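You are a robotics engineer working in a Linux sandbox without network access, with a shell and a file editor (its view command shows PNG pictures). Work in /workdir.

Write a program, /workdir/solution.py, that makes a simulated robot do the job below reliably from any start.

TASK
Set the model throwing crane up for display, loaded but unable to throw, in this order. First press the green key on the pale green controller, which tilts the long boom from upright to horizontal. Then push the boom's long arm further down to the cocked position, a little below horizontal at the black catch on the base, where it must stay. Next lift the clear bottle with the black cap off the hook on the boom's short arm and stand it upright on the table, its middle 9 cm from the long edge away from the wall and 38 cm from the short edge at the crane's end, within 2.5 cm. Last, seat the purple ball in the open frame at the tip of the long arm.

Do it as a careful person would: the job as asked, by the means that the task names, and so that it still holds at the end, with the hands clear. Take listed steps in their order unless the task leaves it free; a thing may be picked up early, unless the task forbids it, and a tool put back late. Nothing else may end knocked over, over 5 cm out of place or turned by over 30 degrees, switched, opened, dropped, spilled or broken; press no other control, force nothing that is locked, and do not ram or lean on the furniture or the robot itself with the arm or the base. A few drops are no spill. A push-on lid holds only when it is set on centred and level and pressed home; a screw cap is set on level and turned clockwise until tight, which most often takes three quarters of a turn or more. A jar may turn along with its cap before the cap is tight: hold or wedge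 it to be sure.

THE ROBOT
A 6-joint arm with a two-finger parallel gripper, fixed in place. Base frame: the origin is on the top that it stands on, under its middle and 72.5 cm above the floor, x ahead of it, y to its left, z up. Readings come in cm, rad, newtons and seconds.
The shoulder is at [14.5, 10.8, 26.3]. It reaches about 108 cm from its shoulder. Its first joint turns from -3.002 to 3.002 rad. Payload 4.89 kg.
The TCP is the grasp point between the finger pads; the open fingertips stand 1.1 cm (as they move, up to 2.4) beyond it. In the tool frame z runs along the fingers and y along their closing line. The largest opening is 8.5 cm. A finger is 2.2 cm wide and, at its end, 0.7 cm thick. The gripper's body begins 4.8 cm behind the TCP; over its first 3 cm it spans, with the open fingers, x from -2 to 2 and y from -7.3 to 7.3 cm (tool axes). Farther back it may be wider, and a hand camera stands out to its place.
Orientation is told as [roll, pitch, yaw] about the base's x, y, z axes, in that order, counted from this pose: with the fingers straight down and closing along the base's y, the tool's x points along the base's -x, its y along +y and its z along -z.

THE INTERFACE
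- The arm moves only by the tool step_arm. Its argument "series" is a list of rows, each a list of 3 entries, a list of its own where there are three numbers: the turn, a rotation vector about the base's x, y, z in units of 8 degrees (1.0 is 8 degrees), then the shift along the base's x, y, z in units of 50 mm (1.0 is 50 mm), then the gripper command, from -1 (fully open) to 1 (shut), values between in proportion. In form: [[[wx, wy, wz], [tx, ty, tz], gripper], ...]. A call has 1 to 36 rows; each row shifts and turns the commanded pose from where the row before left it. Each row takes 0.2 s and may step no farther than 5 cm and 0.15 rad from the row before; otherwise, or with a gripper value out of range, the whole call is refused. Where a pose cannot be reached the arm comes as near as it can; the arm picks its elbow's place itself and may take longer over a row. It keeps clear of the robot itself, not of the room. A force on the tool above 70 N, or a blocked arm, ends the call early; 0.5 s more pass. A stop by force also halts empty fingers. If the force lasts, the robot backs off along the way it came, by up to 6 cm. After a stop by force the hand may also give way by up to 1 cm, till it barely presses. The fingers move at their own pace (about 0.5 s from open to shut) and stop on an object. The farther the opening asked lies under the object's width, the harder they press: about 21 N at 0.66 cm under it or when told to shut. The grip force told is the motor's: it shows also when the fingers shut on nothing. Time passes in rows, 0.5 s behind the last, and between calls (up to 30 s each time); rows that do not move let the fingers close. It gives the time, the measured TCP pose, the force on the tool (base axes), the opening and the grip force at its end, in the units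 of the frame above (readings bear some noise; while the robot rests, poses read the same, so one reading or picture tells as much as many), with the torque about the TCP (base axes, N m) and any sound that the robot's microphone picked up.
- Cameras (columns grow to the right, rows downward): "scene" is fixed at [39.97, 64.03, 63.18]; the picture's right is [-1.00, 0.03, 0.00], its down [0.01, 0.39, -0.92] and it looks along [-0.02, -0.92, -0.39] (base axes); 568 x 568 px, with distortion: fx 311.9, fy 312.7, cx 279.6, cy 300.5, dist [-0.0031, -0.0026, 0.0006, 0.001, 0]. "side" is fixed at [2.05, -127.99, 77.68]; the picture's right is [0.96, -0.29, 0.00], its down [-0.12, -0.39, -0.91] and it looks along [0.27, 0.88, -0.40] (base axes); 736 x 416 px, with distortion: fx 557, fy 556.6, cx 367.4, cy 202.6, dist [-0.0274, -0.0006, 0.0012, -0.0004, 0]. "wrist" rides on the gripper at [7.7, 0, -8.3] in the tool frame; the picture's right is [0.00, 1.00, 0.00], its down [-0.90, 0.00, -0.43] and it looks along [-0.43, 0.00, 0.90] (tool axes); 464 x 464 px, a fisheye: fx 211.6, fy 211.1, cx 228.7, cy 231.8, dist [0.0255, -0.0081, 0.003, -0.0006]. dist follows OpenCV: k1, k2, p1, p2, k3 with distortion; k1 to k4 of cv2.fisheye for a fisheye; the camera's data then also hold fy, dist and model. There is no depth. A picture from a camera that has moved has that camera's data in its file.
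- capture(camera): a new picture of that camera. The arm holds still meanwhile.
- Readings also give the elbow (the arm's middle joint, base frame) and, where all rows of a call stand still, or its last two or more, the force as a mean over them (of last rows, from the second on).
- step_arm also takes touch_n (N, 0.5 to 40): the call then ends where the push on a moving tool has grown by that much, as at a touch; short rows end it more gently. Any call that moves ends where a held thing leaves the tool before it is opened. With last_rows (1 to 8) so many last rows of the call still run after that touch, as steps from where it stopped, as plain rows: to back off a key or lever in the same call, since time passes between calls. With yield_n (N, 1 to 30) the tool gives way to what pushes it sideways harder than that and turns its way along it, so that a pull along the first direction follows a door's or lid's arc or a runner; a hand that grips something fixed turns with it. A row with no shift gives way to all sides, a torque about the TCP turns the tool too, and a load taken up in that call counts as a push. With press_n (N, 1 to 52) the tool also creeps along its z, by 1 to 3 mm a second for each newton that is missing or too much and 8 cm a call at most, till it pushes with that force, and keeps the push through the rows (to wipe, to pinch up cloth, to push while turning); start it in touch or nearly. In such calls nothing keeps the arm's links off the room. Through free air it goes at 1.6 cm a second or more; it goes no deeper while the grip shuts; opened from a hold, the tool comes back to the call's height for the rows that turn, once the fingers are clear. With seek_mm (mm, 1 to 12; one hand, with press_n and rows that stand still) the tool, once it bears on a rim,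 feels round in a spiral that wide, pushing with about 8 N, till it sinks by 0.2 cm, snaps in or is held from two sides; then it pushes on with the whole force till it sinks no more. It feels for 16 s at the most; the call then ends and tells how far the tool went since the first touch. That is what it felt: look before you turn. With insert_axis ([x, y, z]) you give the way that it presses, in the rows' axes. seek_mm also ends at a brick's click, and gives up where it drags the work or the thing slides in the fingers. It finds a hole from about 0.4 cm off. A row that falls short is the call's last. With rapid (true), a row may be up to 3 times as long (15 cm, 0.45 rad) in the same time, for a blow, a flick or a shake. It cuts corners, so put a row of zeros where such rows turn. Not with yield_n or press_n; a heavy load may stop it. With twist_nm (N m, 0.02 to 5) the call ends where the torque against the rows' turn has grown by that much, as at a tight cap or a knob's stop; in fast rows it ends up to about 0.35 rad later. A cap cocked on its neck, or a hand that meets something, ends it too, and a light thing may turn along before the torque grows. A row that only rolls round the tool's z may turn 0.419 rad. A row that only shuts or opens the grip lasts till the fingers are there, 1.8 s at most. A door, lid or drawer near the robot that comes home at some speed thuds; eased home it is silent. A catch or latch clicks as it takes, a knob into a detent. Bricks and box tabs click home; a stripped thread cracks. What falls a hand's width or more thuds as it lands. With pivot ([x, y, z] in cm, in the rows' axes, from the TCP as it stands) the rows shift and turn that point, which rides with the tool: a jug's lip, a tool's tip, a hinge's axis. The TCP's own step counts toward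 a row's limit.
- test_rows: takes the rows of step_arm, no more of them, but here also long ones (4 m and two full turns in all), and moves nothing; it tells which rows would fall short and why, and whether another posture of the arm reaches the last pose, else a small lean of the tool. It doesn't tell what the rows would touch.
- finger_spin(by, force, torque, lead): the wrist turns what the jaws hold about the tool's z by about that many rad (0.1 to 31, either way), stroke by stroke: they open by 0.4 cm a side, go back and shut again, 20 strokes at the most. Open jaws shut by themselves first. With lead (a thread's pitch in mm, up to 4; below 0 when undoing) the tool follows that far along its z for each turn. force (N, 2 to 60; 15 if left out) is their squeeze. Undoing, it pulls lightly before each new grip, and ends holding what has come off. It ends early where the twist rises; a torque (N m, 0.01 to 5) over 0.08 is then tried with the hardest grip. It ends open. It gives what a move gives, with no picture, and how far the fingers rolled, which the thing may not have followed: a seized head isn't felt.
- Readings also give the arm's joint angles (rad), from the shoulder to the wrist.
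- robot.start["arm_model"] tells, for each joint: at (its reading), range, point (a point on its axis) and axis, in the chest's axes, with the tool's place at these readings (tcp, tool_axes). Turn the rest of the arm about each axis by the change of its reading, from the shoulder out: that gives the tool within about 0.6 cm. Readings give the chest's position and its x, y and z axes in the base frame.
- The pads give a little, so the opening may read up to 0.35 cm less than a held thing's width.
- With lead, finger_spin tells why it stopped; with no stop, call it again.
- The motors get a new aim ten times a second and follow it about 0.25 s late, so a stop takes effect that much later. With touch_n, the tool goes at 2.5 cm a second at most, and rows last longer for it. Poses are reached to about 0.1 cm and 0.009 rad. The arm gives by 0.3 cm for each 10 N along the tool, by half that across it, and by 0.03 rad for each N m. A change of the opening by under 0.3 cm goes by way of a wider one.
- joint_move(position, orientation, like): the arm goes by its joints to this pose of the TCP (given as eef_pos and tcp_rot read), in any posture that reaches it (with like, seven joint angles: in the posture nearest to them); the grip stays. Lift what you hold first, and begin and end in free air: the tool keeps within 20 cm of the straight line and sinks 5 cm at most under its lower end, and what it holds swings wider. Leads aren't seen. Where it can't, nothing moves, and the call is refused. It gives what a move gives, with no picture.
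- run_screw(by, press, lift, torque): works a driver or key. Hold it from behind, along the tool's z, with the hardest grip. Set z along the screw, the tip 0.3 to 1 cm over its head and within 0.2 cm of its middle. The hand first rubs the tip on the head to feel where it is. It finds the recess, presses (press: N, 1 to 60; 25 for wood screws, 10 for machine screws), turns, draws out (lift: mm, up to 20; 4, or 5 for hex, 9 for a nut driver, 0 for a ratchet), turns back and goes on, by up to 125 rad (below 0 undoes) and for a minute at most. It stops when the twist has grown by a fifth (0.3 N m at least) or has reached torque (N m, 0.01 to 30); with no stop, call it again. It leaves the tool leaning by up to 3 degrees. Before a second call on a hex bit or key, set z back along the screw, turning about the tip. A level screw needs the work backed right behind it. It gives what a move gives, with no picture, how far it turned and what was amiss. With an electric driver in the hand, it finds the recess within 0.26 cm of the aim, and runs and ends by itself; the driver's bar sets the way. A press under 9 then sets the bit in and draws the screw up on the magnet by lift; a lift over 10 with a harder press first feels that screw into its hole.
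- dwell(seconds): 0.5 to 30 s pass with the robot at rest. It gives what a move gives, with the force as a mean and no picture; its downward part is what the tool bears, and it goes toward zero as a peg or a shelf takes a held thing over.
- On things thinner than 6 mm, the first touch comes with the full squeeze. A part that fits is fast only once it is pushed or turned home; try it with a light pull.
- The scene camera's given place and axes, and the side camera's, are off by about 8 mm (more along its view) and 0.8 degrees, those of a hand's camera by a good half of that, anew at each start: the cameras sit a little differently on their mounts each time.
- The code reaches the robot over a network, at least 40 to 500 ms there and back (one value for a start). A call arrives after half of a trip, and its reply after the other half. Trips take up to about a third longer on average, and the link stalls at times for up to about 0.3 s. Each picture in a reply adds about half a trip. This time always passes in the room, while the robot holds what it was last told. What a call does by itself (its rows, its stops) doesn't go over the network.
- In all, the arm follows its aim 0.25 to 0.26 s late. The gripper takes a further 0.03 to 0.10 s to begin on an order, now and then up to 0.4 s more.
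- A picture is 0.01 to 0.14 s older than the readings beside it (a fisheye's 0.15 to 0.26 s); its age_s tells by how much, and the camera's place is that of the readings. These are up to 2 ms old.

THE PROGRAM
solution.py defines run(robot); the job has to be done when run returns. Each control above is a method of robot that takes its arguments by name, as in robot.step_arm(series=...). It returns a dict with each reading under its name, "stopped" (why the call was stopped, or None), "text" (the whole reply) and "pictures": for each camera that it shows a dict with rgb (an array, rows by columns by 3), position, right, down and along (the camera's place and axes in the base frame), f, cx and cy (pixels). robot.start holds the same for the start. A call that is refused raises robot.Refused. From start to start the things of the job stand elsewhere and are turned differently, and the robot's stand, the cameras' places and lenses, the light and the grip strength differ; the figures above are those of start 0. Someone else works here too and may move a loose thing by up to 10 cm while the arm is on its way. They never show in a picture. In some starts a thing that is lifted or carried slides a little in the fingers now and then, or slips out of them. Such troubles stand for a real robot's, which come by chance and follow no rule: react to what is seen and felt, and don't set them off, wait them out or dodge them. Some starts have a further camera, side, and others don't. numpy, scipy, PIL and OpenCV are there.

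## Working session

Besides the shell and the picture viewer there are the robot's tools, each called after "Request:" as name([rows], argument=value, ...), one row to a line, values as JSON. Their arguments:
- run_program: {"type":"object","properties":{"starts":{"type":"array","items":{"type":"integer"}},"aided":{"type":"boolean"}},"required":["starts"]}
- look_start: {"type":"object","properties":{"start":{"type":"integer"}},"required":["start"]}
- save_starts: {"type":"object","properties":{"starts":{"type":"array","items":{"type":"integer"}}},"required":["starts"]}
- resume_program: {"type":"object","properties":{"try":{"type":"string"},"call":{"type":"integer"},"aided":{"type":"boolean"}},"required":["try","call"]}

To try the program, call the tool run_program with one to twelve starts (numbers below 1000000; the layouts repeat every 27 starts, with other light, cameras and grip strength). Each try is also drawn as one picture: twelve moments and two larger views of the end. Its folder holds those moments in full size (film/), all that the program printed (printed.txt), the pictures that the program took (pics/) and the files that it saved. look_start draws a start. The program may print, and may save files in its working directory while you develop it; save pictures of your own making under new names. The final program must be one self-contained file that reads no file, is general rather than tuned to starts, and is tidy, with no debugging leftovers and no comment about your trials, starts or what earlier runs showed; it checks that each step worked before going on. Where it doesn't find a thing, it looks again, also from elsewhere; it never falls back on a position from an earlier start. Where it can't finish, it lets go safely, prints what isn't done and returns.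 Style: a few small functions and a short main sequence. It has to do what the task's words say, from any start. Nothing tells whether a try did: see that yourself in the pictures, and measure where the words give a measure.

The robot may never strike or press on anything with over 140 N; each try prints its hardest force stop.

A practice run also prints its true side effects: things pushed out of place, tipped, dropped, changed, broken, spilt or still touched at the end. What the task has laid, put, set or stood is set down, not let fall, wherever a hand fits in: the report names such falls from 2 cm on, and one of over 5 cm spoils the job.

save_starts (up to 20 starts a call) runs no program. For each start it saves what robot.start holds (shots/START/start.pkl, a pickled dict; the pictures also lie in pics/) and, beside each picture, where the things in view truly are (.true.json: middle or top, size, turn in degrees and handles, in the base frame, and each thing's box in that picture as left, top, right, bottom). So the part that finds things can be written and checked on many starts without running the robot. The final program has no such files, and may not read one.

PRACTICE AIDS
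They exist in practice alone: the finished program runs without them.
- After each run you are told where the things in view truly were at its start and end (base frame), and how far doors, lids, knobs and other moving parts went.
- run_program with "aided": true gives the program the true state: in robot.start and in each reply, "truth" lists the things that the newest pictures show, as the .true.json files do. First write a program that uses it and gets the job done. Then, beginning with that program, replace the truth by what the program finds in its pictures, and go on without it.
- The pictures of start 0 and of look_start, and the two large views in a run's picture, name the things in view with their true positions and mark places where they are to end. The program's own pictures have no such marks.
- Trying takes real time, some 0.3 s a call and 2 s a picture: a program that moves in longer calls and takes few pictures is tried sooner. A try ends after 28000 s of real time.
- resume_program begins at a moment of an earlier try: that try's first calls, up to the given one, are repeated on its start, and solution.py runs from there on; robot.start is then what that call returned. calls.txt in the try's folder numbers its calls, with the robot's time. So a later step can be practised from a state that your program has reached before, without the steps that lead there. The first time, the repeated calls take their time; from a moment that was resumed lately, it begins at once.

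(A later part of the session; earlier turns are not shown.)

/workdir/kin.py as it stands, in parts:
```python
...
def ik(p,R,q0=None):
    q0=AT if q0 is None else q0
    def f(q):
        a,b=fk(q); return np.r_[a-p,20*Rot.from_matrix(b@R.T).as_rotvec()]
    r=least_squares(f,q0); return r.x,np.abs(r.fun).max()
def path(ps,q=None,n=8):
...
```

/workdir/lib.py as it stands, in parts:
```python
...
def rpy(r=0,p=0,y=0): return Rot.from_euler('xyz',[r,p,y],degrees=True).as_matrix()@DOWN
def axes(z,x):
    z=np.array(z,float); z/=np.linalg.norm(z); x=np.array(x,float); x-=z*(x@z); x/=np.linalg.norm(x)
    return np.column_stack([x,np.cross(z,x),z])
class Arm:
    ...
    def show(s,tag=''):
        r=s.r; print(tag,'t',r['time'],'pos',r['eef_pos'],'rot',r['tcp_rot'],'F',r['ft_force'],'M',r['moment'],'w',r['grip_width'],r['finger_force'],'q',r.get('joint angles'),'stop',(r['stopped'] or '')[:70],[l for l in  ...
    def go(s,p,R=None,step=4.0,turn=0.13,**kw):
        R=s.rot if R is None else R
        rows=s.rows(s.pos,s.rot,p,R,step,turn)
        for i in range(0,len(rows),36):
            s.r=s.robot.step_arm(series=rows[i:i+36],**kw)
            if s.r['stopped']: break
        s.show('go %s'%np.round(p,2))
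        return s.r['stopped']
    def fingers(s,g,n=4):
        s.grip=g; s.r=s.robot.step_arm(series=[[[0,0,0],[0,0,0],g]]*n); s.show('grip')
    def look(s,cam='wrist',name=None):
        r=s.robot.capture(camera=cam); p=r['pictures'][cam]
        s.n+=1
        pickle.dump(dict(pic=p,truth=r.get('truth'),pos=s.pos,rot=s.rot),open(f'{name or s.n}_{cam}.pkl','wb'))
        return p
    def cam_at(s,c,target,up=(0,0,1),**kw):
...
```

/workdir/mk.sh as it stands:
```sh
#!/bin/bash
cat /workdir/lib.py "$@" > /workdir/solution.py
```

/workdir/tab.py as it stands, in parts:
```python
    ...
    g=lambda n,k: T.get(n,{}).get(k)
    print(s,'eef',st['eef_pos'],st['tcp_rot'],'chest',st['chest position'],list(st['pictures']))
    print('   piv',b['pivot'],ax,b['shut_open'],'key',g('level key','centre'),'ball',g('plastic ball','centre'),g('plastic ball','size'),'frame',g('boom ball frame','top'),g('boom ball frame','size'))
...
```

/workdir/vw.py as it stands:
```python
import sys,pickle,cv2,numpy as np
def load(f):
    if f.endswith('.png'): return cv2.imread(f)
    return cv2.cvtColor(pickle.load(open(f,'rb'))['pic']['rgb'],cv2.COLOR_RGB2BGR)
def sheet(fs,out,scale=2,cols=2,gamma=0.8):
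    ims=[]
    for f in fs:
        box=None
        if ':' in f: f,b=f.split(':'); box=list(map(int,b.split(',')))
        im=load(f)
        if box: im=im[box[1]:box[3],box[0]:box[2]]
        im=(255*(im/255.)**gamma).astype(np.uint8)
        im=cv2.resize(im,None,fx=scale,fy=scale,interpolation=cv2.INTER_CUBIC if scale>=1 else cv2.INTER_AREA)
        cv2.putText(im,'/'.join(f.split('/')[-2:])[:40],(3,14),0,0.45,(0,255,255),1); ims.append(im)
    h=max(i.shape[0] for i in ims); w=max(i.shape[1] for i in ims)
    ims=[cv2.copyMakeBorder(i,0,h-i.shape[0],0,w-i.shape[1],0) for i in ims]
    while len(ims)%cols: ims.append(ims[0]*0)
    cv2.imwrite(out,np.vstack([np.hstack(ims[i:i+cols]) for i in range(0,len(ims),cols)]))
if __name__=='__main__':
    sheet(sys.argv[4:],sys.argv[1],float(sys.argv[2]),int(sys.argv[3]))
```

View /workdir/v/a.png

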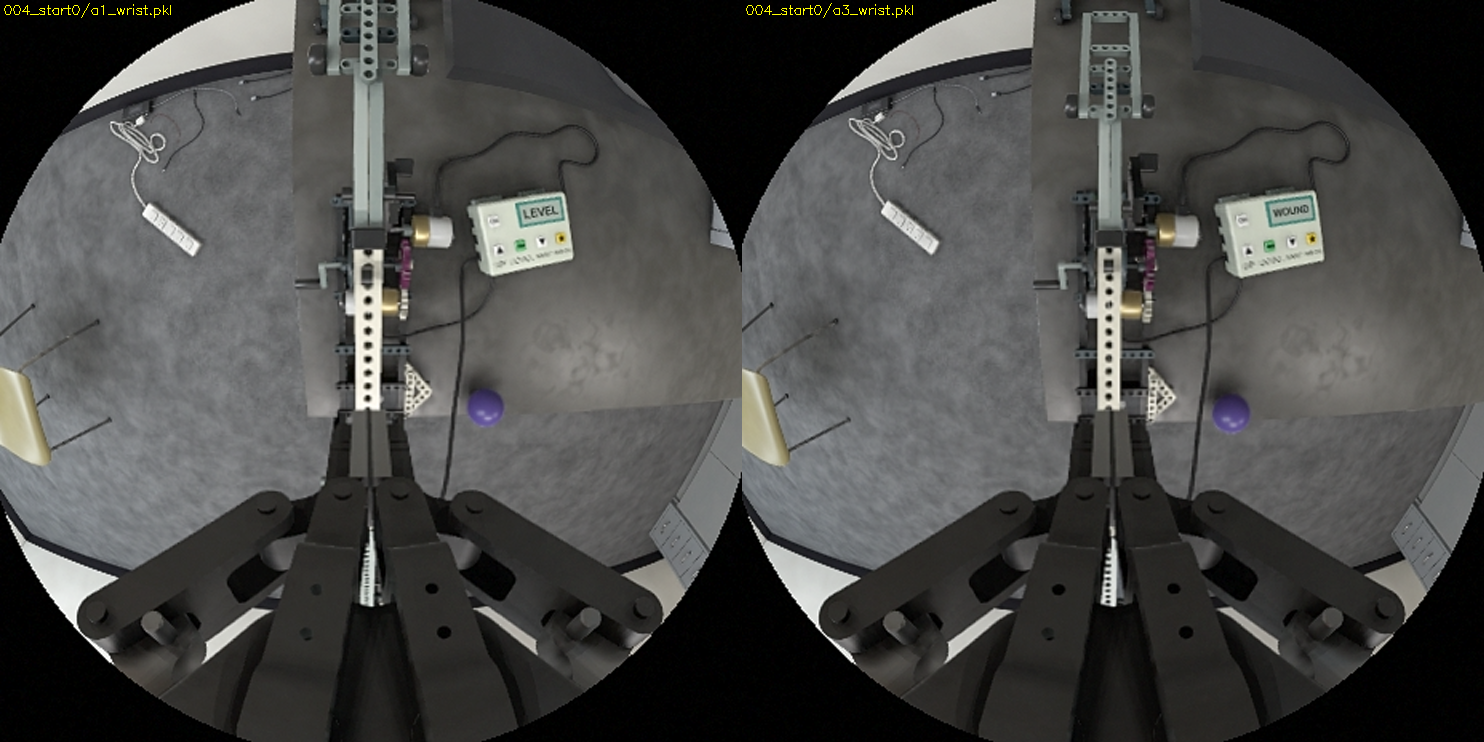

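View /workdir/v/b.png

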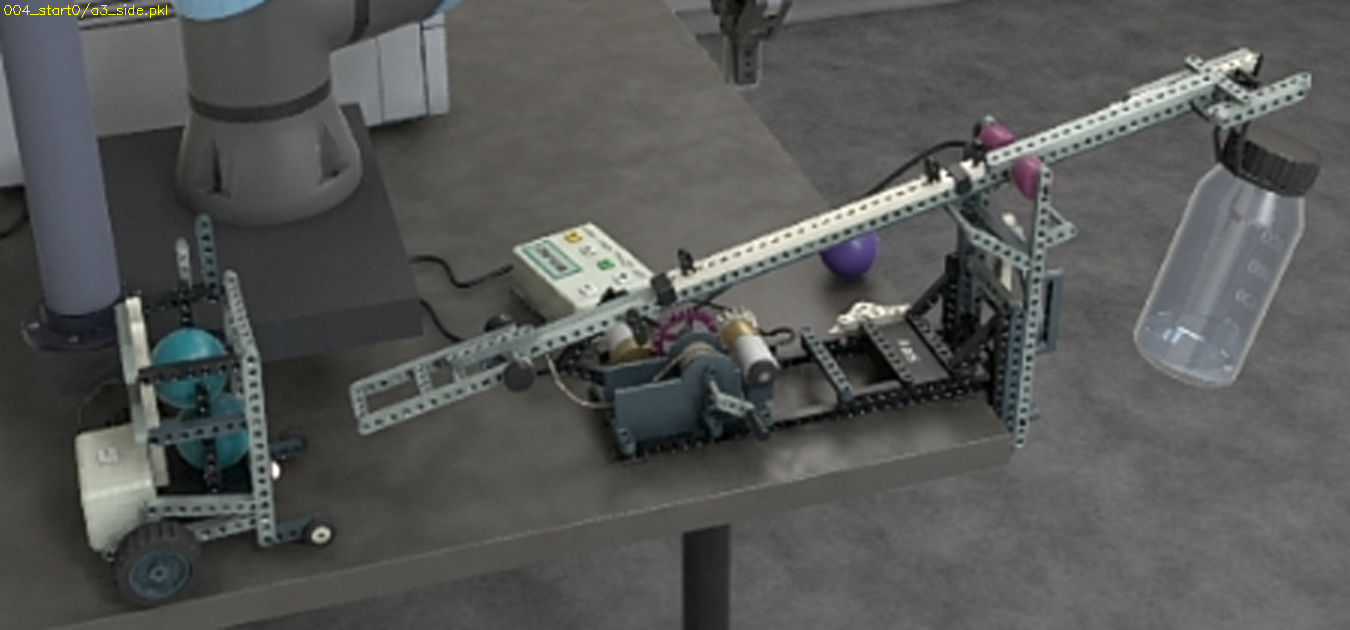

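```bash
cd /workdir; cat >> lib.py <<'E'
def aim(head,dip,roll=0):
    h,d=np.radians([head,dip]); z=[np.cos(h)*np.cos(d),np.sin(h)*np.cos(d),-np.sin(d)]
    R=axes(z,[np.cos(h)*np.sin(d),np.sin(h)*np.sin(d),np.cos(d)])
    return R@Rot.from_euler('z',roll,degrees=True).as_matrix()
def tr(a,*names):
    for t in a.r.get('truth') or []:
        if t['name'] in names: print('   ',{k:v for k,v in t.items() if k in('name','centre','now','top','tilt','yaw','foot_top_z')})
E
cat > k1.py <<'E'
from kin import *
q=path([([60,-15,40],rpy()),([84,-29,30],rpy()),([76,-29,30],rpy()),([78,-10,35],rpy()),([80,-16,18],aim(-80,25)),([80,-20,14],aim(-80,20)),([76,-19,11],aim(-60,10)),([80,-10,20],aim(-80,25)),([86,-20,16],aim(-110,30))])
q=path([([60,-15,40],rpy()),([30,-29,30],rpy()),([22,-29,22],rpy()),([12,-29,10],rpy())])
E
python3 k1.py
cat > e3.py <<'E'
def run(robot):
    a=Arm(robot); a.grip=-1
    a.go([37.5,-28.9,38],rpy())
    a.go([70,-28.9,38],rpy()); a.look(name='h0')
    a.go([84,-28.9,31],rpy()); a.look(name='h1')
    a.go([90,-28.9,29],rpy()); a.look(name='h2')
    a.go([80,-10,35],rpy())
    a.go([80,-14,20],aim(-80,25)); a.look(name='h3')
    a.go([80,-20,14],aim(-80,20)); a.look(name='h4')
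    a.go([77,-20,11],aim(-65,10)); a.look(name='h5')
    a.go([80,-14,20],aim(-80,25))
    a.go([86,-20,17],aim(-110,30)); a.look(name='h6')
    tr(a,'drinking bottle')
    a.go([80,-12,20],aim(-80,25))
E
./mk.sh e3.py
```

```text
[ 60 -15  40] q [-0.51  0.13  1.55  1.68  1.57 -0.51] e 0.00 margin 1.31 elb [11. -2. 68.] w1 [ 45. -21.  64.] w2 [ 51. -10.  64.] w3 [ 60. -15.  54.]
[ 84 -29  30] q [-0.52  0.89  0.66  1.54  1.57 -0.52] e 0.00 margin 0.62 elb [ 35. -16.  53.] w1 [ 69. -35.  54.] w2 [ 75. -24.  54.] w3 [ 84. -29.  44.]
[ 76 -29  30] q [-0.57  0.65  1.07  1.72  1.57 -0.57] e 0.00 margin 0.69 elb [ 28. -13.  60.] w1 [ 61. -34.  54.] w2 [ 68. -24.  54.] w3 [ 76. -29.  44.]
[ 78 -10  35] q [-0.32  0.55  1.1   1.65  1.57 -0.32] e 0.00 margin 1.05 elb [27. -6. 62.] w1 [ 64. -19.  59.] w2 [69. -7. 59.] w3 [ 78. -10.  49.]
[ 80 -16  18] q [-0.11  0.93  1.47  2.94  2.62 -2.18] e 0.00 margin 0.34 elb [40. -3. 52.] w1 [66. -6. 23.] w2 [68.  7. 23.] w3 [78. -3. 24.]
[ 80 -20  14] q [-0.16  1.07  1.41  3.21  2.66 -2.36] e 0.00 margin 0.30 elb [43. -5. 47.] w1 [67. -9. 16.] w2 [69.  4. 16.] w3 [78. -7. 19.]
[ 76 -19  11] q [-0.2   1.19  1.57  4.08  2.4  -2.95] e 0.00 margin 0.11 elb [45. -7. 42.] w1 [ 59. -10.   6.] w2 [62.  2.  6.] w3 [69. -7. 13.]
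[ 80 -10  20] q [-0.03  0.87  1.47  2.74  2.66 -2.02] e 0.00 margin 0.19 elb [39. -0. 54.] w1 [67. -1. 26.] w2 [67. 12. 26.] w3 [78.  3. 26.]
[ 86 -20  16] q [-0.16  1.17  0.7   1.55  2.59 -1.2 ] e 0.00 margin 0.29 elb [45. -5. 43.] w1 [ 82. -11.  31.] w2 [84.  1. 31.] w3 [90. -8. 23.]
[ 60 -15  40] q [-0.51  0.13  1.55  1.68  1.57 -0.51] e 0.00 margin 1.31 elb [11. -2. 68.] w1 [ 45. -21.  64.] w2 [ 51. -10.  64.] w3 [ 60. -15.  54.]
[ 30 -29  30] q [-1.24 -0.28  2.19  1.91  1.57 -1.24] e 0.00 margin 0.67 elb [ 3. 11. 67.] w1 [ 15. -24.  54.] w2 [ 27. -20.  54.] w3 [ 30. -29.  44.]
[ 22 -29  22] q [-1.48 -0.31  2.44  2.12  1.57 -1.48] e 0.00 margin 0.43 elb [ 6. 13. 67.] w1 [  8. -20.  46.] w2 [ 21. -19.  46.] w3 [ 22. -29.  36.]
[ 12 -29  10] q [-1.84 -0.05  2.7   2.65  1.57 -1.84] e 0.00 margin 0.16 elb [ 7.  2. 69.] w1 [  2. -16.  34.] w2 [ 15. -19.  34.] w3 [ 12. -29.  24.]
```

Request:
resume_program(try="004_start0", call=71, aided=true)

```text
start 0: the program ran to its end; ended at 107 s after 18 calls; force stops 0; side effects: none; picture: runs/005_start0/film.png
truly, at the start (base frame, cm): level key middle [31.7, -12.3, 4.5], slid to -0.0 (shut 0.0, open 0.2); long boom middle [51.3, -28.9, 25.2], turned to -0.0 degrees (shut 0.0, open 54.0); drinking bottle middle [75.2, -28.9, -8.6], turned 90.0 degrees; grey table middle [16.2, 53.8, -36.2], turned 90.0 degrees; plastic ball middle [53.3, -12.8, 2.6], turned 174.0 degrees; boom ball frame top [22.8, -29.0, 50.4], turned -180.0 degrees; winch string middle [32.5, -29.0, 22.1]; angle sensor cable middle [46.3, -19.3, 8.6]
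truly, at the end (base frame, cm): long boom middle [48.9, -28.9, 15.7], turned to 53.9 degrees (shut 0.0, open 54.0); drinking bottle middle [79.7, -28.9, 9.0], turned 90.0 degrees; grey table middle [16.2, 53.8, -36.2], turned 90.0 degrees; plastic ball middle [53.3, -12.8, 2.6], turned 174.0 degrees; boom ball frame top [11.7, -29.0, 7.6], turned -180.0 degrees; bottle cap middle [82.4, -28.9, 15.1], turned 90.0 degrees; model crane middle [44.7, -26.6, 5.4], turned 90.0 degrees; angle sensor cable middle [46.3, -19.3, 8.6]
truly, parts that move: level key slides from 0 (shut) to 2 (open) mm: -0 at the start, -0 to -0 on the way, -0 at the end; long boom turns from 0 (shut) to 54 (open) degrees: -0 at the start, -0 to 59 on the way, 53.9 at the end; up key slides from 0 (shut) to 2 (open) mm: -0 at the start, -0 to -0 on the way, -0 at the end; arm key slides from 0 (shut) to 2 (open) mm: -0 at the start, -0 to -0 on the way, -0 at the end; throw key slides from 0 (shut) to 2 (open) mm: -0 at the start, -0 to -0 on the way, -0 at the end; controller power key slides from 0 (shut) to 2 (open) mm: -0 at the start, -0 to -0 on the way, -0 at the end; winch motor pinion turns from 0 (shut) to 360 (open) degrees: 1059.6 at the start, 1059.5 to 1059.6 on the way, 1059.6 at the end; boom catch turns from 0 (shut) to 20 (open) degrees: -0 at the start, -0 to 9.3 on the way, -0 at the end
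 q [-0.515, 0.88, 0.0, 0.646, 1.531, 1.578, -0.513] stop  []
go [ 90.  -28.9  29. ] t 95.1 pos [89.41, -28.96, 29.25] rot [0.0, -0.009, 0.007] F [0.2, 0.1, -0.4] M [-0.01, -0.01, 0.01] w 8.51 0.1 q [-0.487, 1.223, 0.0, 0.019, 1.25, 1.567, -0.496] stop  ['out of reach, approached as far as the arm can: row 2 (row 2: joint 3 at its end (1 is at the shoulder); short by 0.6 cm and 0.0 rad)']
go [ 80 -10  35] t 97.8 pos [79.99, -10.23, 34.96] rot [0.003, 0.002, -0.002] F [-0.1, -0.1, 0.5] M [0.0, -0.01, 0.0] w 8.51 0.1 q [-0.318, 0.611, 0.0, 1.009, 1.618, 1.569, -0.316] stop  []
go [ 80 -14  20] t 101.4 pos [79.87, -13.52, 21.82] rot [-0.208, 1.016, 1.372] F [-0.1, -0.9, 0.6] M [-0.02, -0.03, 0.01] w 8.51 0.0 q [-0.086, 0.812, 0.0, 1.398, 2.419, 2.585, -1.689] stop  ["out of reach, approached as far as the arm can: row 15 (row 15: the arm would meet the robot's body; short by 0.9 cm and 0.122 rad)"]
go [ 80 -20  14] t 102.3 pos [79.89, -13.52, 21.83] rot [-0.209, 1.016, 1.37] F [-0.1, 0.4, 0.1] M [-0.04, 0.0, 0.02] w 8.51 0.1 q [-0.086, 0.812, 0.0, 1.398, 2.419, 2.587, -1.689] stop  ["out of reach, approached as far as the arm can: row 1 (row 1: the arm would meet the robot's body; short by 3.3 cm and 0.105 rad)"]
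go [ 77 -20  11] t 103.2 pos [79.89, -13.52, 21.83] rot [-0.209, 1.016, 1.37] F [0.0, 0.1, 0.0] M [0.01, -0.02, -0.01] w 8.51 0.1 q [-0.086, 0.812, 0.0, 1.398, 2.419, 2.587, -1.689] stop  ["out of reach, approached as far as the arm can: row 1 (row 1: the arm would meet the robot's body; short by 2.6 cm and 0.122 rad)"]
go [ 80 -14  20] t 104.1 pos [79.89, -13.52, 21.83] rot [-0.209, 1.016, 1.37] F [-0.6, -0.3, 1.2] M [0.0, 0.0, 0.02] w 8.51 0.0 q [-0.086, 0.812, 0.0, 1.398, 2.419, 2.587, -1.689] stop  ["out of reach, approached as far as the arm can: row 1 (row 1: the arm would meet the robot's body; short by 1.0 cm and 0.122 rad)"]
go [ 86 -20  17] t 105.3 pos [85.87, -19.86, 16.99] rot [0.008, 1.049, 1.231] F [0.8, -0.3, 0.2] M [0.04, -0.01, -0.02] w 8.51 0.0 q [-0.155, 1.159, 0.0, 0.698, 1.534, 2.588, -1.201] stop  []
    {'name': 'drinking bottle', 'centre': [79.7, -28.9, 9.0], 'yaw': 90.0, 'tilt': 17, 'foot_top_z': [-4.8, 22.8]}
go [ 80 -12  20] t 106.6 pos [83.45, -16.75, 18.22] rot [-0.009, 1.08, 1.436] F [-0.1, 0.2, 0.4] M [-0.01, 0.04, -0.01] w 8.51 0.0 q [-0.113, 0.984, 0.0, 1.122, 2.08, 2.651, -1.539] stop  ["out of reach, approached as far as the arm can: row 3 (row 3: the arm would meet the robot's body; short by 1.9 cm and 0.105 rad)"]
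```

```bash
cd /workdir; R=runs/005_start0; python3 vw.py v/a.png 2.6 2 $R/h0_wrist.pkl:90,120,370,400 $R/h1_wrist.pkl:90,50,370,330 $R/h3_wrist.pkl:90,100,370,380 $R/h6_wrist.pkl:90,70,370,350
```

```text
(no output)
```

View /workdir/v/a.png

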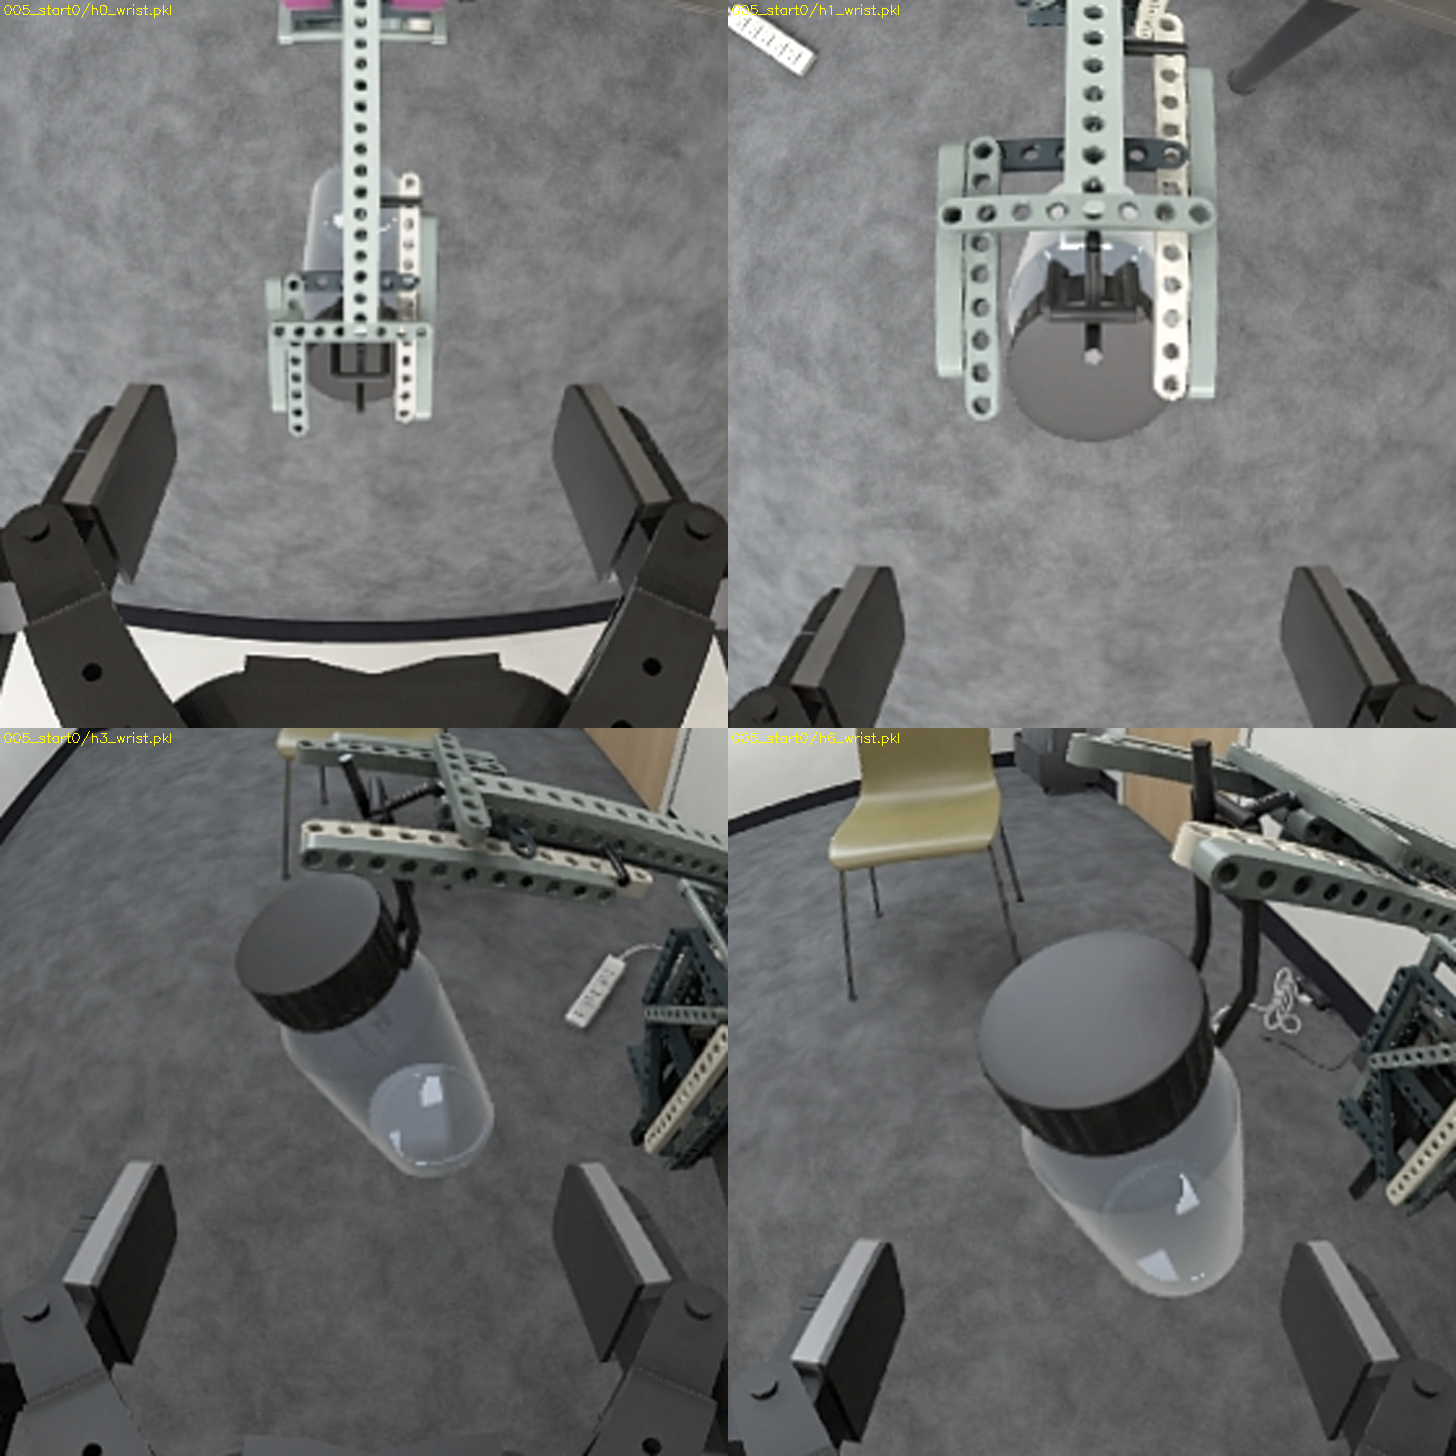

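```bash
cd /workdir; cat > cam.py <<'E'
import numpy as np,cv2,pickle
def pic(f): return pickle.load(open(f,'rb'))['pic']
def KK(p): return np.array([[p['f'],0,p['cx']],[0,p['fy'],p['cy']],[0,0,1.]])
def CR(p): return np.array([p['right'],p['down'],p['along']],float)
def proj(p,X):
    X=np.asarray(X,float); c=(X.reshape(-1,3)-p['position'])@CR(p).T
    if p['model']=='fisheye':
        r=np.hypot(c[:,0],c[:,1])+1e-9; t=np.arctan2(r,c[:,2]); k=p['dist']
        d=t*(1+k[0]*t**2+k[1]*t**4+k[2]*t**6+k[3]*t**8)/r
        u=np.c_[p['f']*c[:,0]*d+p['cx'],p['fy']*c[:,1]*d+p['cy']]
    else: u=cv2.projectPoints(c,np.zeros(3),np.zeros(3),KK(p),np.array(p['dist'],float))[0][:,0]
    return u.reshape(X.shape[:-1]+(2,))
def ray(p,uv):
    uv=np.asarray(uv,float).reshape(-1,1,2)
    n=(cv2.fisheye.undistortPoints if p['model']=='fisheye' else cv2.undistortPoints)(uv,KK(p),np.array(p['dist'],float))[:,0]
    d=np.c_[n,np.ones(len(n))]@CR(p); return d/np.linalg.norm(d,axis=1)[:,None]
def tri(obs):
    A=np.zeros((3,3)); b=np.zeros(3); L=[]
    for p,uv in obs:
        d=ray(p,uv)[0]; M=np.eye(3)-np.outer(d,d); A+=M; b+=M@p['position']; L.append((M,p['position']))
    X=np.linalg.solve(A,b); return X,[round(float(np.linalg.norm(M@(X-c))),2) for M,c in L]
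def onplane(p,uv,ax,v):
    d=ray(p,uv)[0]; return p['position']+d*(v-p['position'][ax])/d[ax]
def ortho(p,o,u,v,w,h,res=0.05,grid=True,gamma=0.7):
    a,b=np.meshgrid(np.arange(0,w,res),np.arange(0,h,res))
    X=np.array(o,float)+a[...,None]*np.array(u,float)+b[...,None]*np.array(v,float)
    m=proj(p,X).astype(np.float32); im=cv2.remap(cv2.cvtColor(p['rgb'],cv2.COLOR_RGB2BGR),m[...,0],m[...,1],cv2.INTER_CUBIC)
    im=(255*(im/255.)**gamma).astype(np.uint8)
    if grid:
        ov=im.copy(); iu=np.argmax(np.abs(u)); iv=np.argmax(np.abs(v)); st=1 if w<25 else 5
        for k in range(0,int(w)+1,st): x=int(k/res); cv2.line(ov,(x,0),(x,im.shape[0]),(0,255,255),1); cv2.putText(im,'%g'%(o[iu]+k*u[iu]),(x+1,10),0,0.35,(0,0,255),1); cv2.putText(ov,'%g'%(o[iu]+k*u[iu]),(x+1,10),0,0.35,(0,0,255),1)
        for k in range(0,int(h)+1,st): y=int(k/res); cv2.line(ov,(0,y),(im.shape[1],y),(0,255,255),1); cv2.putText(im,'%g'%(o[iv]+k*v[iv]),(1,y-2),0,0.35,(0,0,255),1); cv2.putText(ov,'%g'%(o[iv]+k*v[iv]),(1,y-2),0,0.35,(0,0,255),1)
        im=cv2.addWeighted(im,0.8,ov,0.2,0)
    return im
E
cat > t1.py <<'E'
from cam import *
R='runs/005_start0/'
h0,h1,h2,h3,h6=[pic(R+n+'_wrist.pkl') for n in('h0','h1','h2','h3','h6')]
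u0=lambda x,y:(h0,(90+x/2.6-.31,120+y/2.6-.31)); u1=lambda x,y:(h1,(90+(x-728)/2.6-.31,50+y/2.6-.31))
u3=lambda x,y:(h3,(90+x/2.6-.31,100+(y-728)/2.6-.31)); u6=lambda x,y:(h6,(90+(x-728)/2.6-.31,70+(y-728)/2.6-.31))
print('hook tip',tri([u0(360,408),u1(1093,356),u3(346,760),u6(1201,744)]))
print('white prong last hole',tri([u0(405,414),u1(1171,383),u3(317,826)]))
print('loop corner +y',tri([u0(388,375),u1(1135,316),u6(1250,815)]))
print('cap top',tri([u3(308,935),u6(1090,1018)]))
for d in pickle.load(open(R+'h6_wrist.pkl','rb'))['truth']:
    if 'bottle' in d['name']: print(d)
ims=[ortho(h,(72,-28.9+dy,28),(1,0,0),(0,0,-1),16,20,0.03) for h,dy in((h3,0),(h6,0),(h6,1.4))]
cv2.imwrite('v/a.png',np.hstack(ims))
E
python3 t1.py
```

```text
hook tip (array([ 79.7354543 , -28.94391064,  24.36582826]), [0.23, 0.15, 0.08, 0.17])
white prong last hole (array([ 80.88748783, -26.51610464,  23.13877372]), [0.1, 0.1, 0.05])
loop corner +y (array([ 78.7847748 , -27.63541432,  22.86694368]), [0.27, 0.12, 0.25])
cap top (array([ 82.60094295, -28.95595259,  16.13203116]), [0.01, 0.01])
{'name': 'drinking bottle', 'centre': [79.7, -28.9, 9.0], 'size': [8.8, 10.1, 25.8], 'yaw': 90.0, 'tilt': 17, 'foot_top_z': [-4.8, 22.8]}
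{'name': 'bottle cap', 'centre': [82.4, -28.9, 15.1], 'size': [7.3, 7.3, 2.5], 'yaw': 90.0, 'tilt': 17, 'foot_top_z': [12.8, 17.3]}
```

View /workdir/v/a.png

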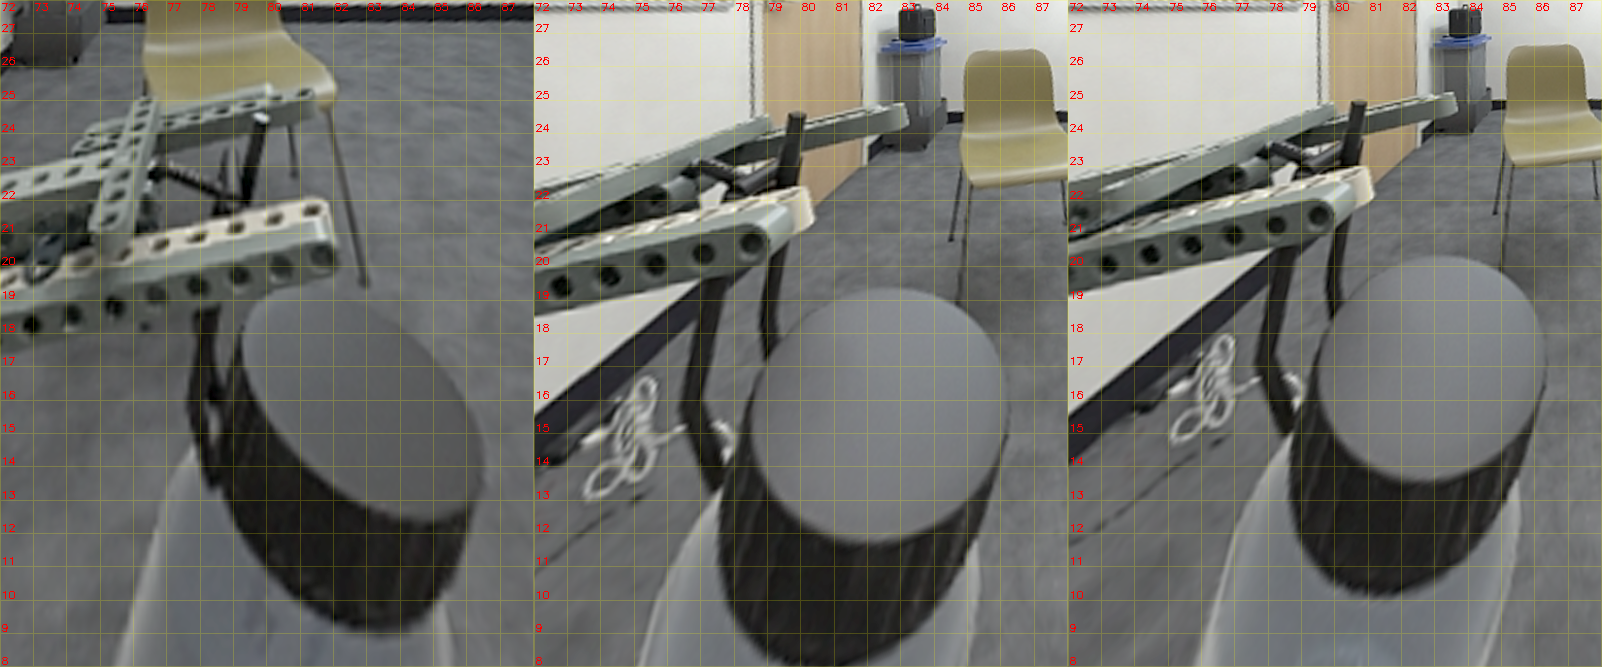

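```bash
cd /workdir; cat > e4.py <<'E'
def run(robot):
    a=Arm(robot); a.grip=-1
    a.go([55,0,45],rpy())
    a.go([45,36,42],rpy()); a.look('scene',name='g0')
    a.go([45,36,42],rpy(0,0,90)); a.look('scene',name='g1')
    a.fingers(1); a.look('scene',name='g2')
E
./mk.sh e4.py
cat > t2.py <<'E'
from cam import *
R='runs/005_start0/'
h0,h1,h2,h3,h6=[pic(R+n+'_wrist.pkl') for n in('h0','h1','h2','h3','h6')]
c,s=np.cos(np.radians(13.5)),np.sin(np.radians(13.5))
# boom frame: along, lateral ; plane 0.6 above the axis
ims=[ortho(h,np.array((59.4,-28.9-7,18.1))+0.3*np.array((-s,0,c))+10*np.array((c,0,s)),(0,1,0),(c,0,s),14,19,0.03) for h in(h0,h1,h2)]
cv2.imwrite('v/a.png',np.hstack(ims))
E
python3 t2.py
```

```text
(no output)
```

Request:
run_program(starts=[0], aided=true)

```text
start 0: the program ran to its end; ended at 11 s after 7 calls; force stops 0; side effects: none; picture: runs/006_start0/film.png
truly, at the start (base frame, cm): level key middle [31.7, -12.3, 4.5], slid to -0.0 (shut 0.0, open 0.2); long boom middle [51.3, -28.9, 25.2], turned to -0.0 degrees (shut 0.0, open 54.0); drinking bottle middle [75.2, -28.9, -8.6], turned 90.0 degrees; grey table middle [16.2, 53.8, -36.2], turned 90.0 degrees; plastic ball middle [53.3, -12.8, 2.6], turned 174.0 degrees; boom ball frame top [22.8, -29.0, 50.4], turned -180.0 degrees; winch string middle [32.5, -29.0, 22.1]; angle sensor cable middle [46.3, -19.3, 8.6]
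truly, at the end (base frame, cm): long boom middle [51.3, -28.9, 25.2], turned to -0.0 degrees (shut 0.0, open 54.0); drinking bottle middle [75.2, -28.9, -8.6], turned 90.0 degrees; grey table middle [16.2, 53.8, -36.2], turned 90.0 degrees; plastic ball middle [53.3, -12.8, 2.6], turned 174.0 degrees; boom ball frame top [22.8, -29.0, 50.4], turned -180.0 degrees; printer front flap middle [22.8, 47.5, 21.0], turned to -0.0 degrees (shut 0.0, open 88.0)
truly, parts that move: level key slides from 0 (shut) to 2 (open) mm: -0 at the start, -0 to -0 on the way, -0 at the end; long boom turns from 0 (shut) to 54 (open) degrees: -0 at the start, -0 to -0 on the way, -0 at the end; printer front flap turns from 0 (shut) to 88 (open) degrees: -0 at the start, -0 to -0 on the way, -0 at the end
go [55  0 45] t 2.5 pos [55.1, 0.13, 44.88] rot [0.0, 0.0, 0.0] F [-0.3, 0.5, 0.0] M [-0.05, 0.02, 0.02] w 8.53 0.1 q [-0.274, -0.045, 0.0, 1.609, 1.562, 1.571, -0.274] stop  []
go [45 36 42] t 5.1 pos [45.16, 35.99, 42.18] rot [-0.004, 0.0, 0.0] F [-0.9, -0.3, -0.2] M [-0.02, -0.04, 0.0] w 8.53 0.0 q [0.49, 0.058, 0.0, 1.573, 1.628, 1.574, 0.49] stop  []
go [45 36 42] t 8.4 pos [44.83, 35.82, 41.91] rot [0.003, 0.0, 1.571] F [-0.2, -1.0, -0.2] M [-0.02, 0.01, -0.02] w 8.53 0.1 q [0.487, 0.047, 0.0, 1.59, 1.635, 1.569, -1.084] stop  []
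grip t 10.4 pos [44.82, 35.82, 41.9] rot [0.003, 0.0, 1.571] F [0.4, 0.3, 1.1] M [0.01, 0.03, 0.03] w 0.0 17.0 q [0.487, 0.047, 0.0, 1.59, 1.635, 1.569, -1.082] stop  []
```

View /workdir/v/a.png

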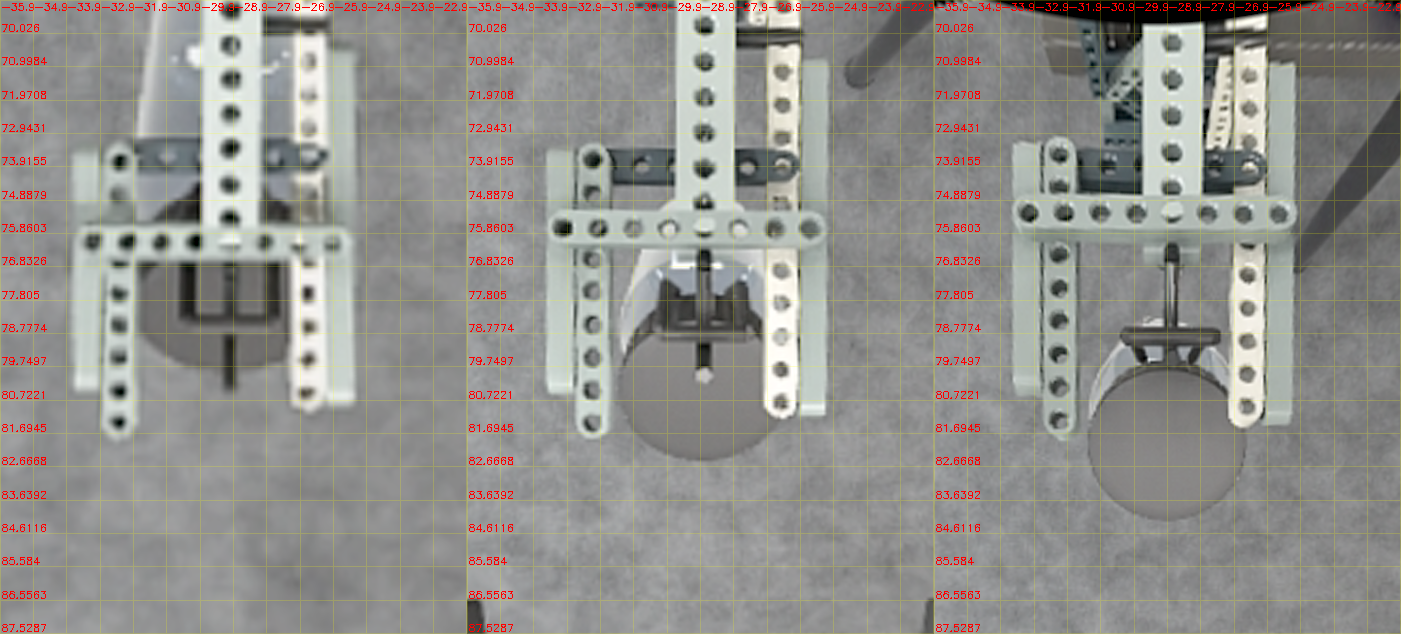

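```bash
cd /workdir; cat > t3.py <<'E'
from cam import *
R='runs/006_start0/'
ims=[]
for n in('g0','g1','g2'):
    d=pickle.load(open(R+n+'_scene.pkl','rb')); p=dict(d['pic']); p['position']=p['position']-d['pos']
    ims.append(ortho(p,(-12,0,24),(1,0,0),(0,0,-1),24,28,0.045))
cv2.imwrite('v/a.png',np.hstack(ims))
E
python3 t3.py
```

```text
(no output)
```

View /workdir/v/a.png

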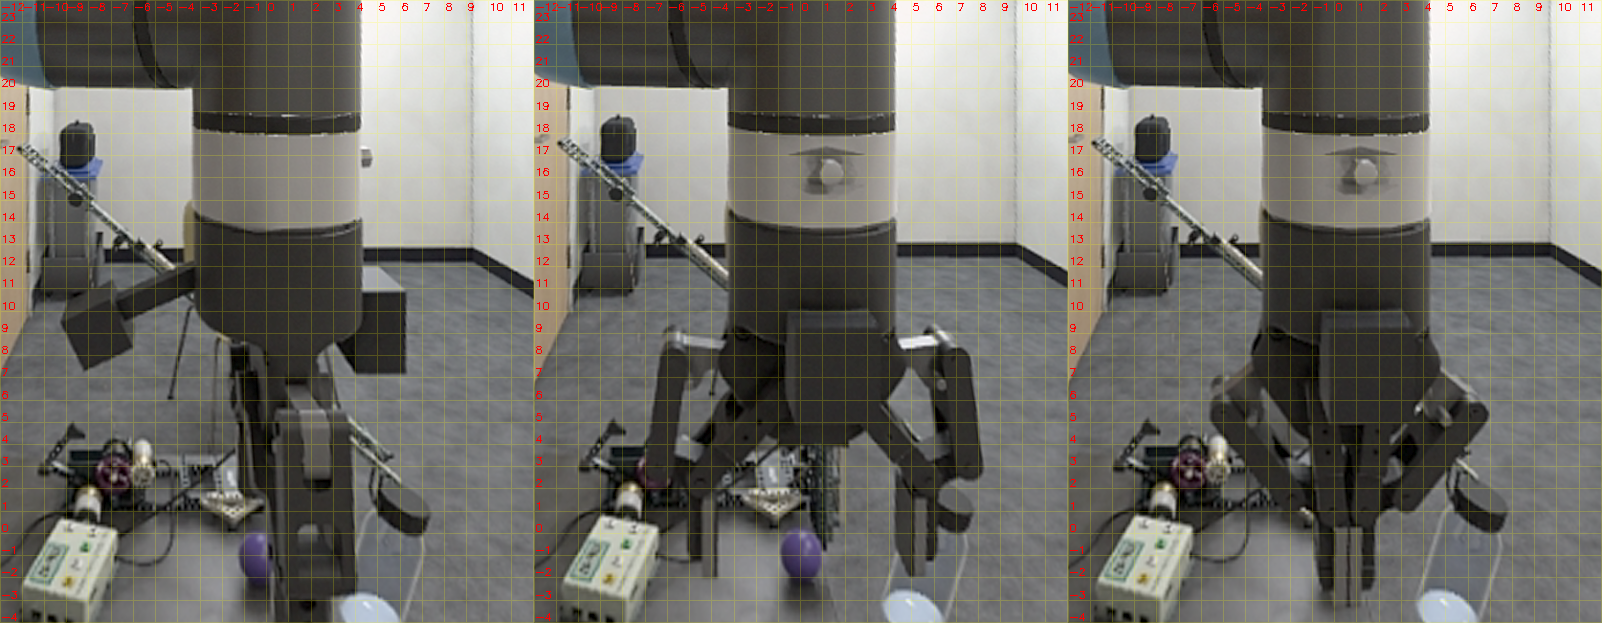

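```bash
cd /workdir; cat > k2.py <<'E'
from kin import *
def tool(tilt,yaw=180): return Rot.from_euler('y',tilt,degrees=True).as_matrix()@rpy(0,0,yaw)
q0=np.array([-0.5,1.0,0.6,1.6,1.57,2.6])
for dx in (0,5):
  for tilt in (0,5,8,10,12,14,17):
    row=[]
    for off in (0,0.4,0.8,1.2):
        q,e=ik(np.array([82.65+dx+off,-28.9,15.9]),tool(tilt),q0); row.append('%.2f(%.2f)'%(q[2],e))
    print(dx,tilt,row,np.round(q,2))
for z in (16,18,20,22,24,26,28,30):
  r=[]
  for tilt in (-20,-10,-5,0,5,10):
    for x in np.arange(100,80,-0.2):
        q,e=ik(np.array([x,-28.9,z]),tool(tilt),q0)
        if e<0.01 and q[2]>0.1: break
    r.append(round(x,1))
  print(z,r)
E
time python3 k2.py
```

```text
0 0 ['0.98(0.00)', '0.96(0.00)', '0.94(0.00)', '0.92(0.00)'] [-0.52  0.94  0.92  1.86  1.57  2.62]
0 5 ['0.86(0.00)', '0.84(0.00)', '0.82(0.00)', '0.79(0.00)'] [-0.51  1.    0.79  1.71  1.61  2.64]
0 8 ['0.78(0.00)', '0.76(0.00)', '0.73(0.00)', '0.71(0.00)'] [-0.5   1.04  0.71  1.62  1.64  2.65]
0 10 ['0.72(0.00)', '0.70(0.00)', '0.67(0.00)', '0.64(0.00)'] [-0.49  1.07  0.64  1.56  1.65  2.65]
0 12 ['0.66(0.00)', '0.63(0.00)', '0.60(0.00)', '0.57(0.00)'] [-0.49  1.1   0.57  1.49  1.67  2.66]
0 14 ['0.59(0.00)', '0.56(0.00)', '0.53(0.00)', '0.49(0.00)'] [-0.48  1.14  0.49  1.42  1.68  2.67]
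0 17 ['0.48(0.00)', '0.43(0.00)', '0.39(0.00)', '0.34(0.00)'] [-0.48  1.22  0.34  1.29  1.71  2.68]
5 0 ['0.70(0.00)', '0.67(0.00)', '0.64(0.00)', '0.61(0.00)'] [-0.49  1.1   0.61  1.71  1.57  2.65]
5 5 ['0.52(0.00)', '0.48(0.00)', '0.44(0.00)', '0.40(0.00)'] [-0.48  1.2   0.4   1.52  1.61  2.67]
5 8 ['0.38(0.00)', '0.32(0.00)', '0.26(0.00)', '0.18(0.00)'] [-0.47  1.3   0.18  1.36  1.63  2.67]
5 10 ['0.24(0.00)', '0.14(0.00)', '0.00(0.08)', '0.00(0.25)'] [-0.47  1.39  0.    1.24  1.65  2.68]
5 12 ['0.00(0.12)', '0.00(0.29)', '0.00(0.46)', '0.00(0.63)'] [-0.46  1.39  0.    1.23  1.66  2.68]
5 14 ['0.00(0.51)', '0.00(0.68)', '0.00(0.85)', '0.00(1.02)'] [-0.46  1.39  0.    1.22  1.67  2.69]
5 17 ['0.00(1.09)', '0.00(1.26)', '0.00(1.43)', '0.00(1.60)'] [-0.46  1.39  0.    1.21  1.69  2.69]
16 [np.float64(100.0), np.float64(97.0), np.float64(94.8), np.float64(92.6), np.float64(90.4), np.float64(88.0)]
18 [np.float64(100.0), np.float64(96.6), np.float64(94.4), np.float64(92.2), np.float64(90.0), np.float64(87.6)]
20 [np.float64(100.0), np.float64(96.2), np.float64(94.0), np.float64(91.8), np.float64(89.4), np.float64(87.2)]
22 [np.float64(100.0), np.float64(95.8), np.float64(93.6), np.float64(91.2), np.float64(89.0), np.float64(86.6)]
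24 [np.float64(99.6), np.float64(95.4), np.float64(93.0), np.float64(90.8), np.float64(88.4), np.float64(86.0)]
26 [np.float64(99.2), np.float64(94.8), np.float64(92.4), np.float64(90.2), np.float64(87.8), np.float64(85.4)]
28 [np.float64(98.6), np.float64(94.2), np.float64(91.8), np.float64(89.4), np.float64(87.0), np.float64(84.6)]
30 [np.float64(98.0), np.float64(93.4), np.float64(91.2), np.float64(88.8), np.float64(86.4), np.float64(84.0)]
real	0m25.719s
user	0m25.803s
sys	0m0.039s
```

```bash
cd /workdir; python3 - <<'E'
s=open('lib.py').read()
s=s.replace("s.n=0\n","s.n=0; s.cp=s.pos; s.cR=s.rot\n",1)
old=s[s.index("    def go(s"):s.index("    def fingers")]
new='''    def go(s,p,R=None,step=4.0,turn=0.13,**kw):
        return s.path([(p,s.cR if R is None else R)],step,turn,**kw)
    def path(s,ps,step=4.0,turn=0.13,**kw):
        rows=[]
        for p,R in ps:
            rows+=s.rows(s.cp,s.cR,p,R,step,turn); s.cp=np.array(p,float); s.cR=R
        if not kw: rows+=[[[0,0,0],[0,0,0],s.grip]]*2
        for i in range(0,len(rows),36):
            s.r=s.robot.step_arm(series=rows[i:i+36],**kw)
            if s.r['stopped'] or 'out of reach' in s.r['text']: s.cp=s.pos; s.cR=s.rot; break
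        s.show('go %s'%np.round(p,2))
        return s.r['stopped']
    def wait(s,t=0.5):
        s.r=s.robot.dwell(seconds=t); print('   mean',s.r['mean force'],'M',s.r['moment'],'w',s.r['grip_width']); return np.array(s.r['mean force'])
'''
s=s.replace(old,new)
s=s.replace("'rot',r['tcp_rot'],","").replace("'M',r['moment'],'w',r['grip_width'],r['finger_force'],'q',r.get('joint angles'),","'w',r['grip_width'],r['finger_force'],")
s+='''
def ry(d): return Rot.from_euler('y',d,degrees=True).as_matrix()
'''
open('lib.py','w').write(s)
E
cat > e5.py <<'E'
def run(robot):
    a=Arm(robot); a.grip=-1; dx=0
    a.go([37.5,-28.9,38],rpy())
    a.go([78,-28.9,36],rpy())
    P=np.array([84.5+dx,-28.9,23.3])
    def at(depth,tilt): R=ry(tilt)@rpy(); return P+depth*R[:,2],R
    a.go(*at(-5,-4)); a.look(name='p0')
    a.path([at(0,0),at(4,5),at(7.4,8)],step=0.4,turn=0.02,touch_n=3); a.wait(); a.look(name='p1'); a.look('side',name='p1'); a.look('scene',name='p1')
    tr(a,'drinking bottle','bottle cap','long boom')
    a.fingers(1); a.wait(); tr(a,'drinking bottle','bottle cap','long boom')
    B=np.array([78.8+dx,-28.9,22.7]); p0,R0=a.cp.copy(),a.cR.copy()
    def hang(x,z,back): return B+[x,0,z]+ry(-back)@(p0-B),ry(-back)@R0
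    for i,st in enumerate([(-0.2,0.8,0),(-0.4,1.7,2),(-0.4,3,6),(-0.4,4.6,10),(1.5,4.6,14),(4,4.6,17)]):
        if a.go(*hang(*st),step=0.25,turn=0.02,touch_n=6): print('STOP')
        a.wait(); a.look('side',name='l%d'%i); a.look(name='l%d'%i); tr(a,'drinking bottle','bottle cap','long boom')
E
./mk.sh e5.py
```

```text
(no output)
```

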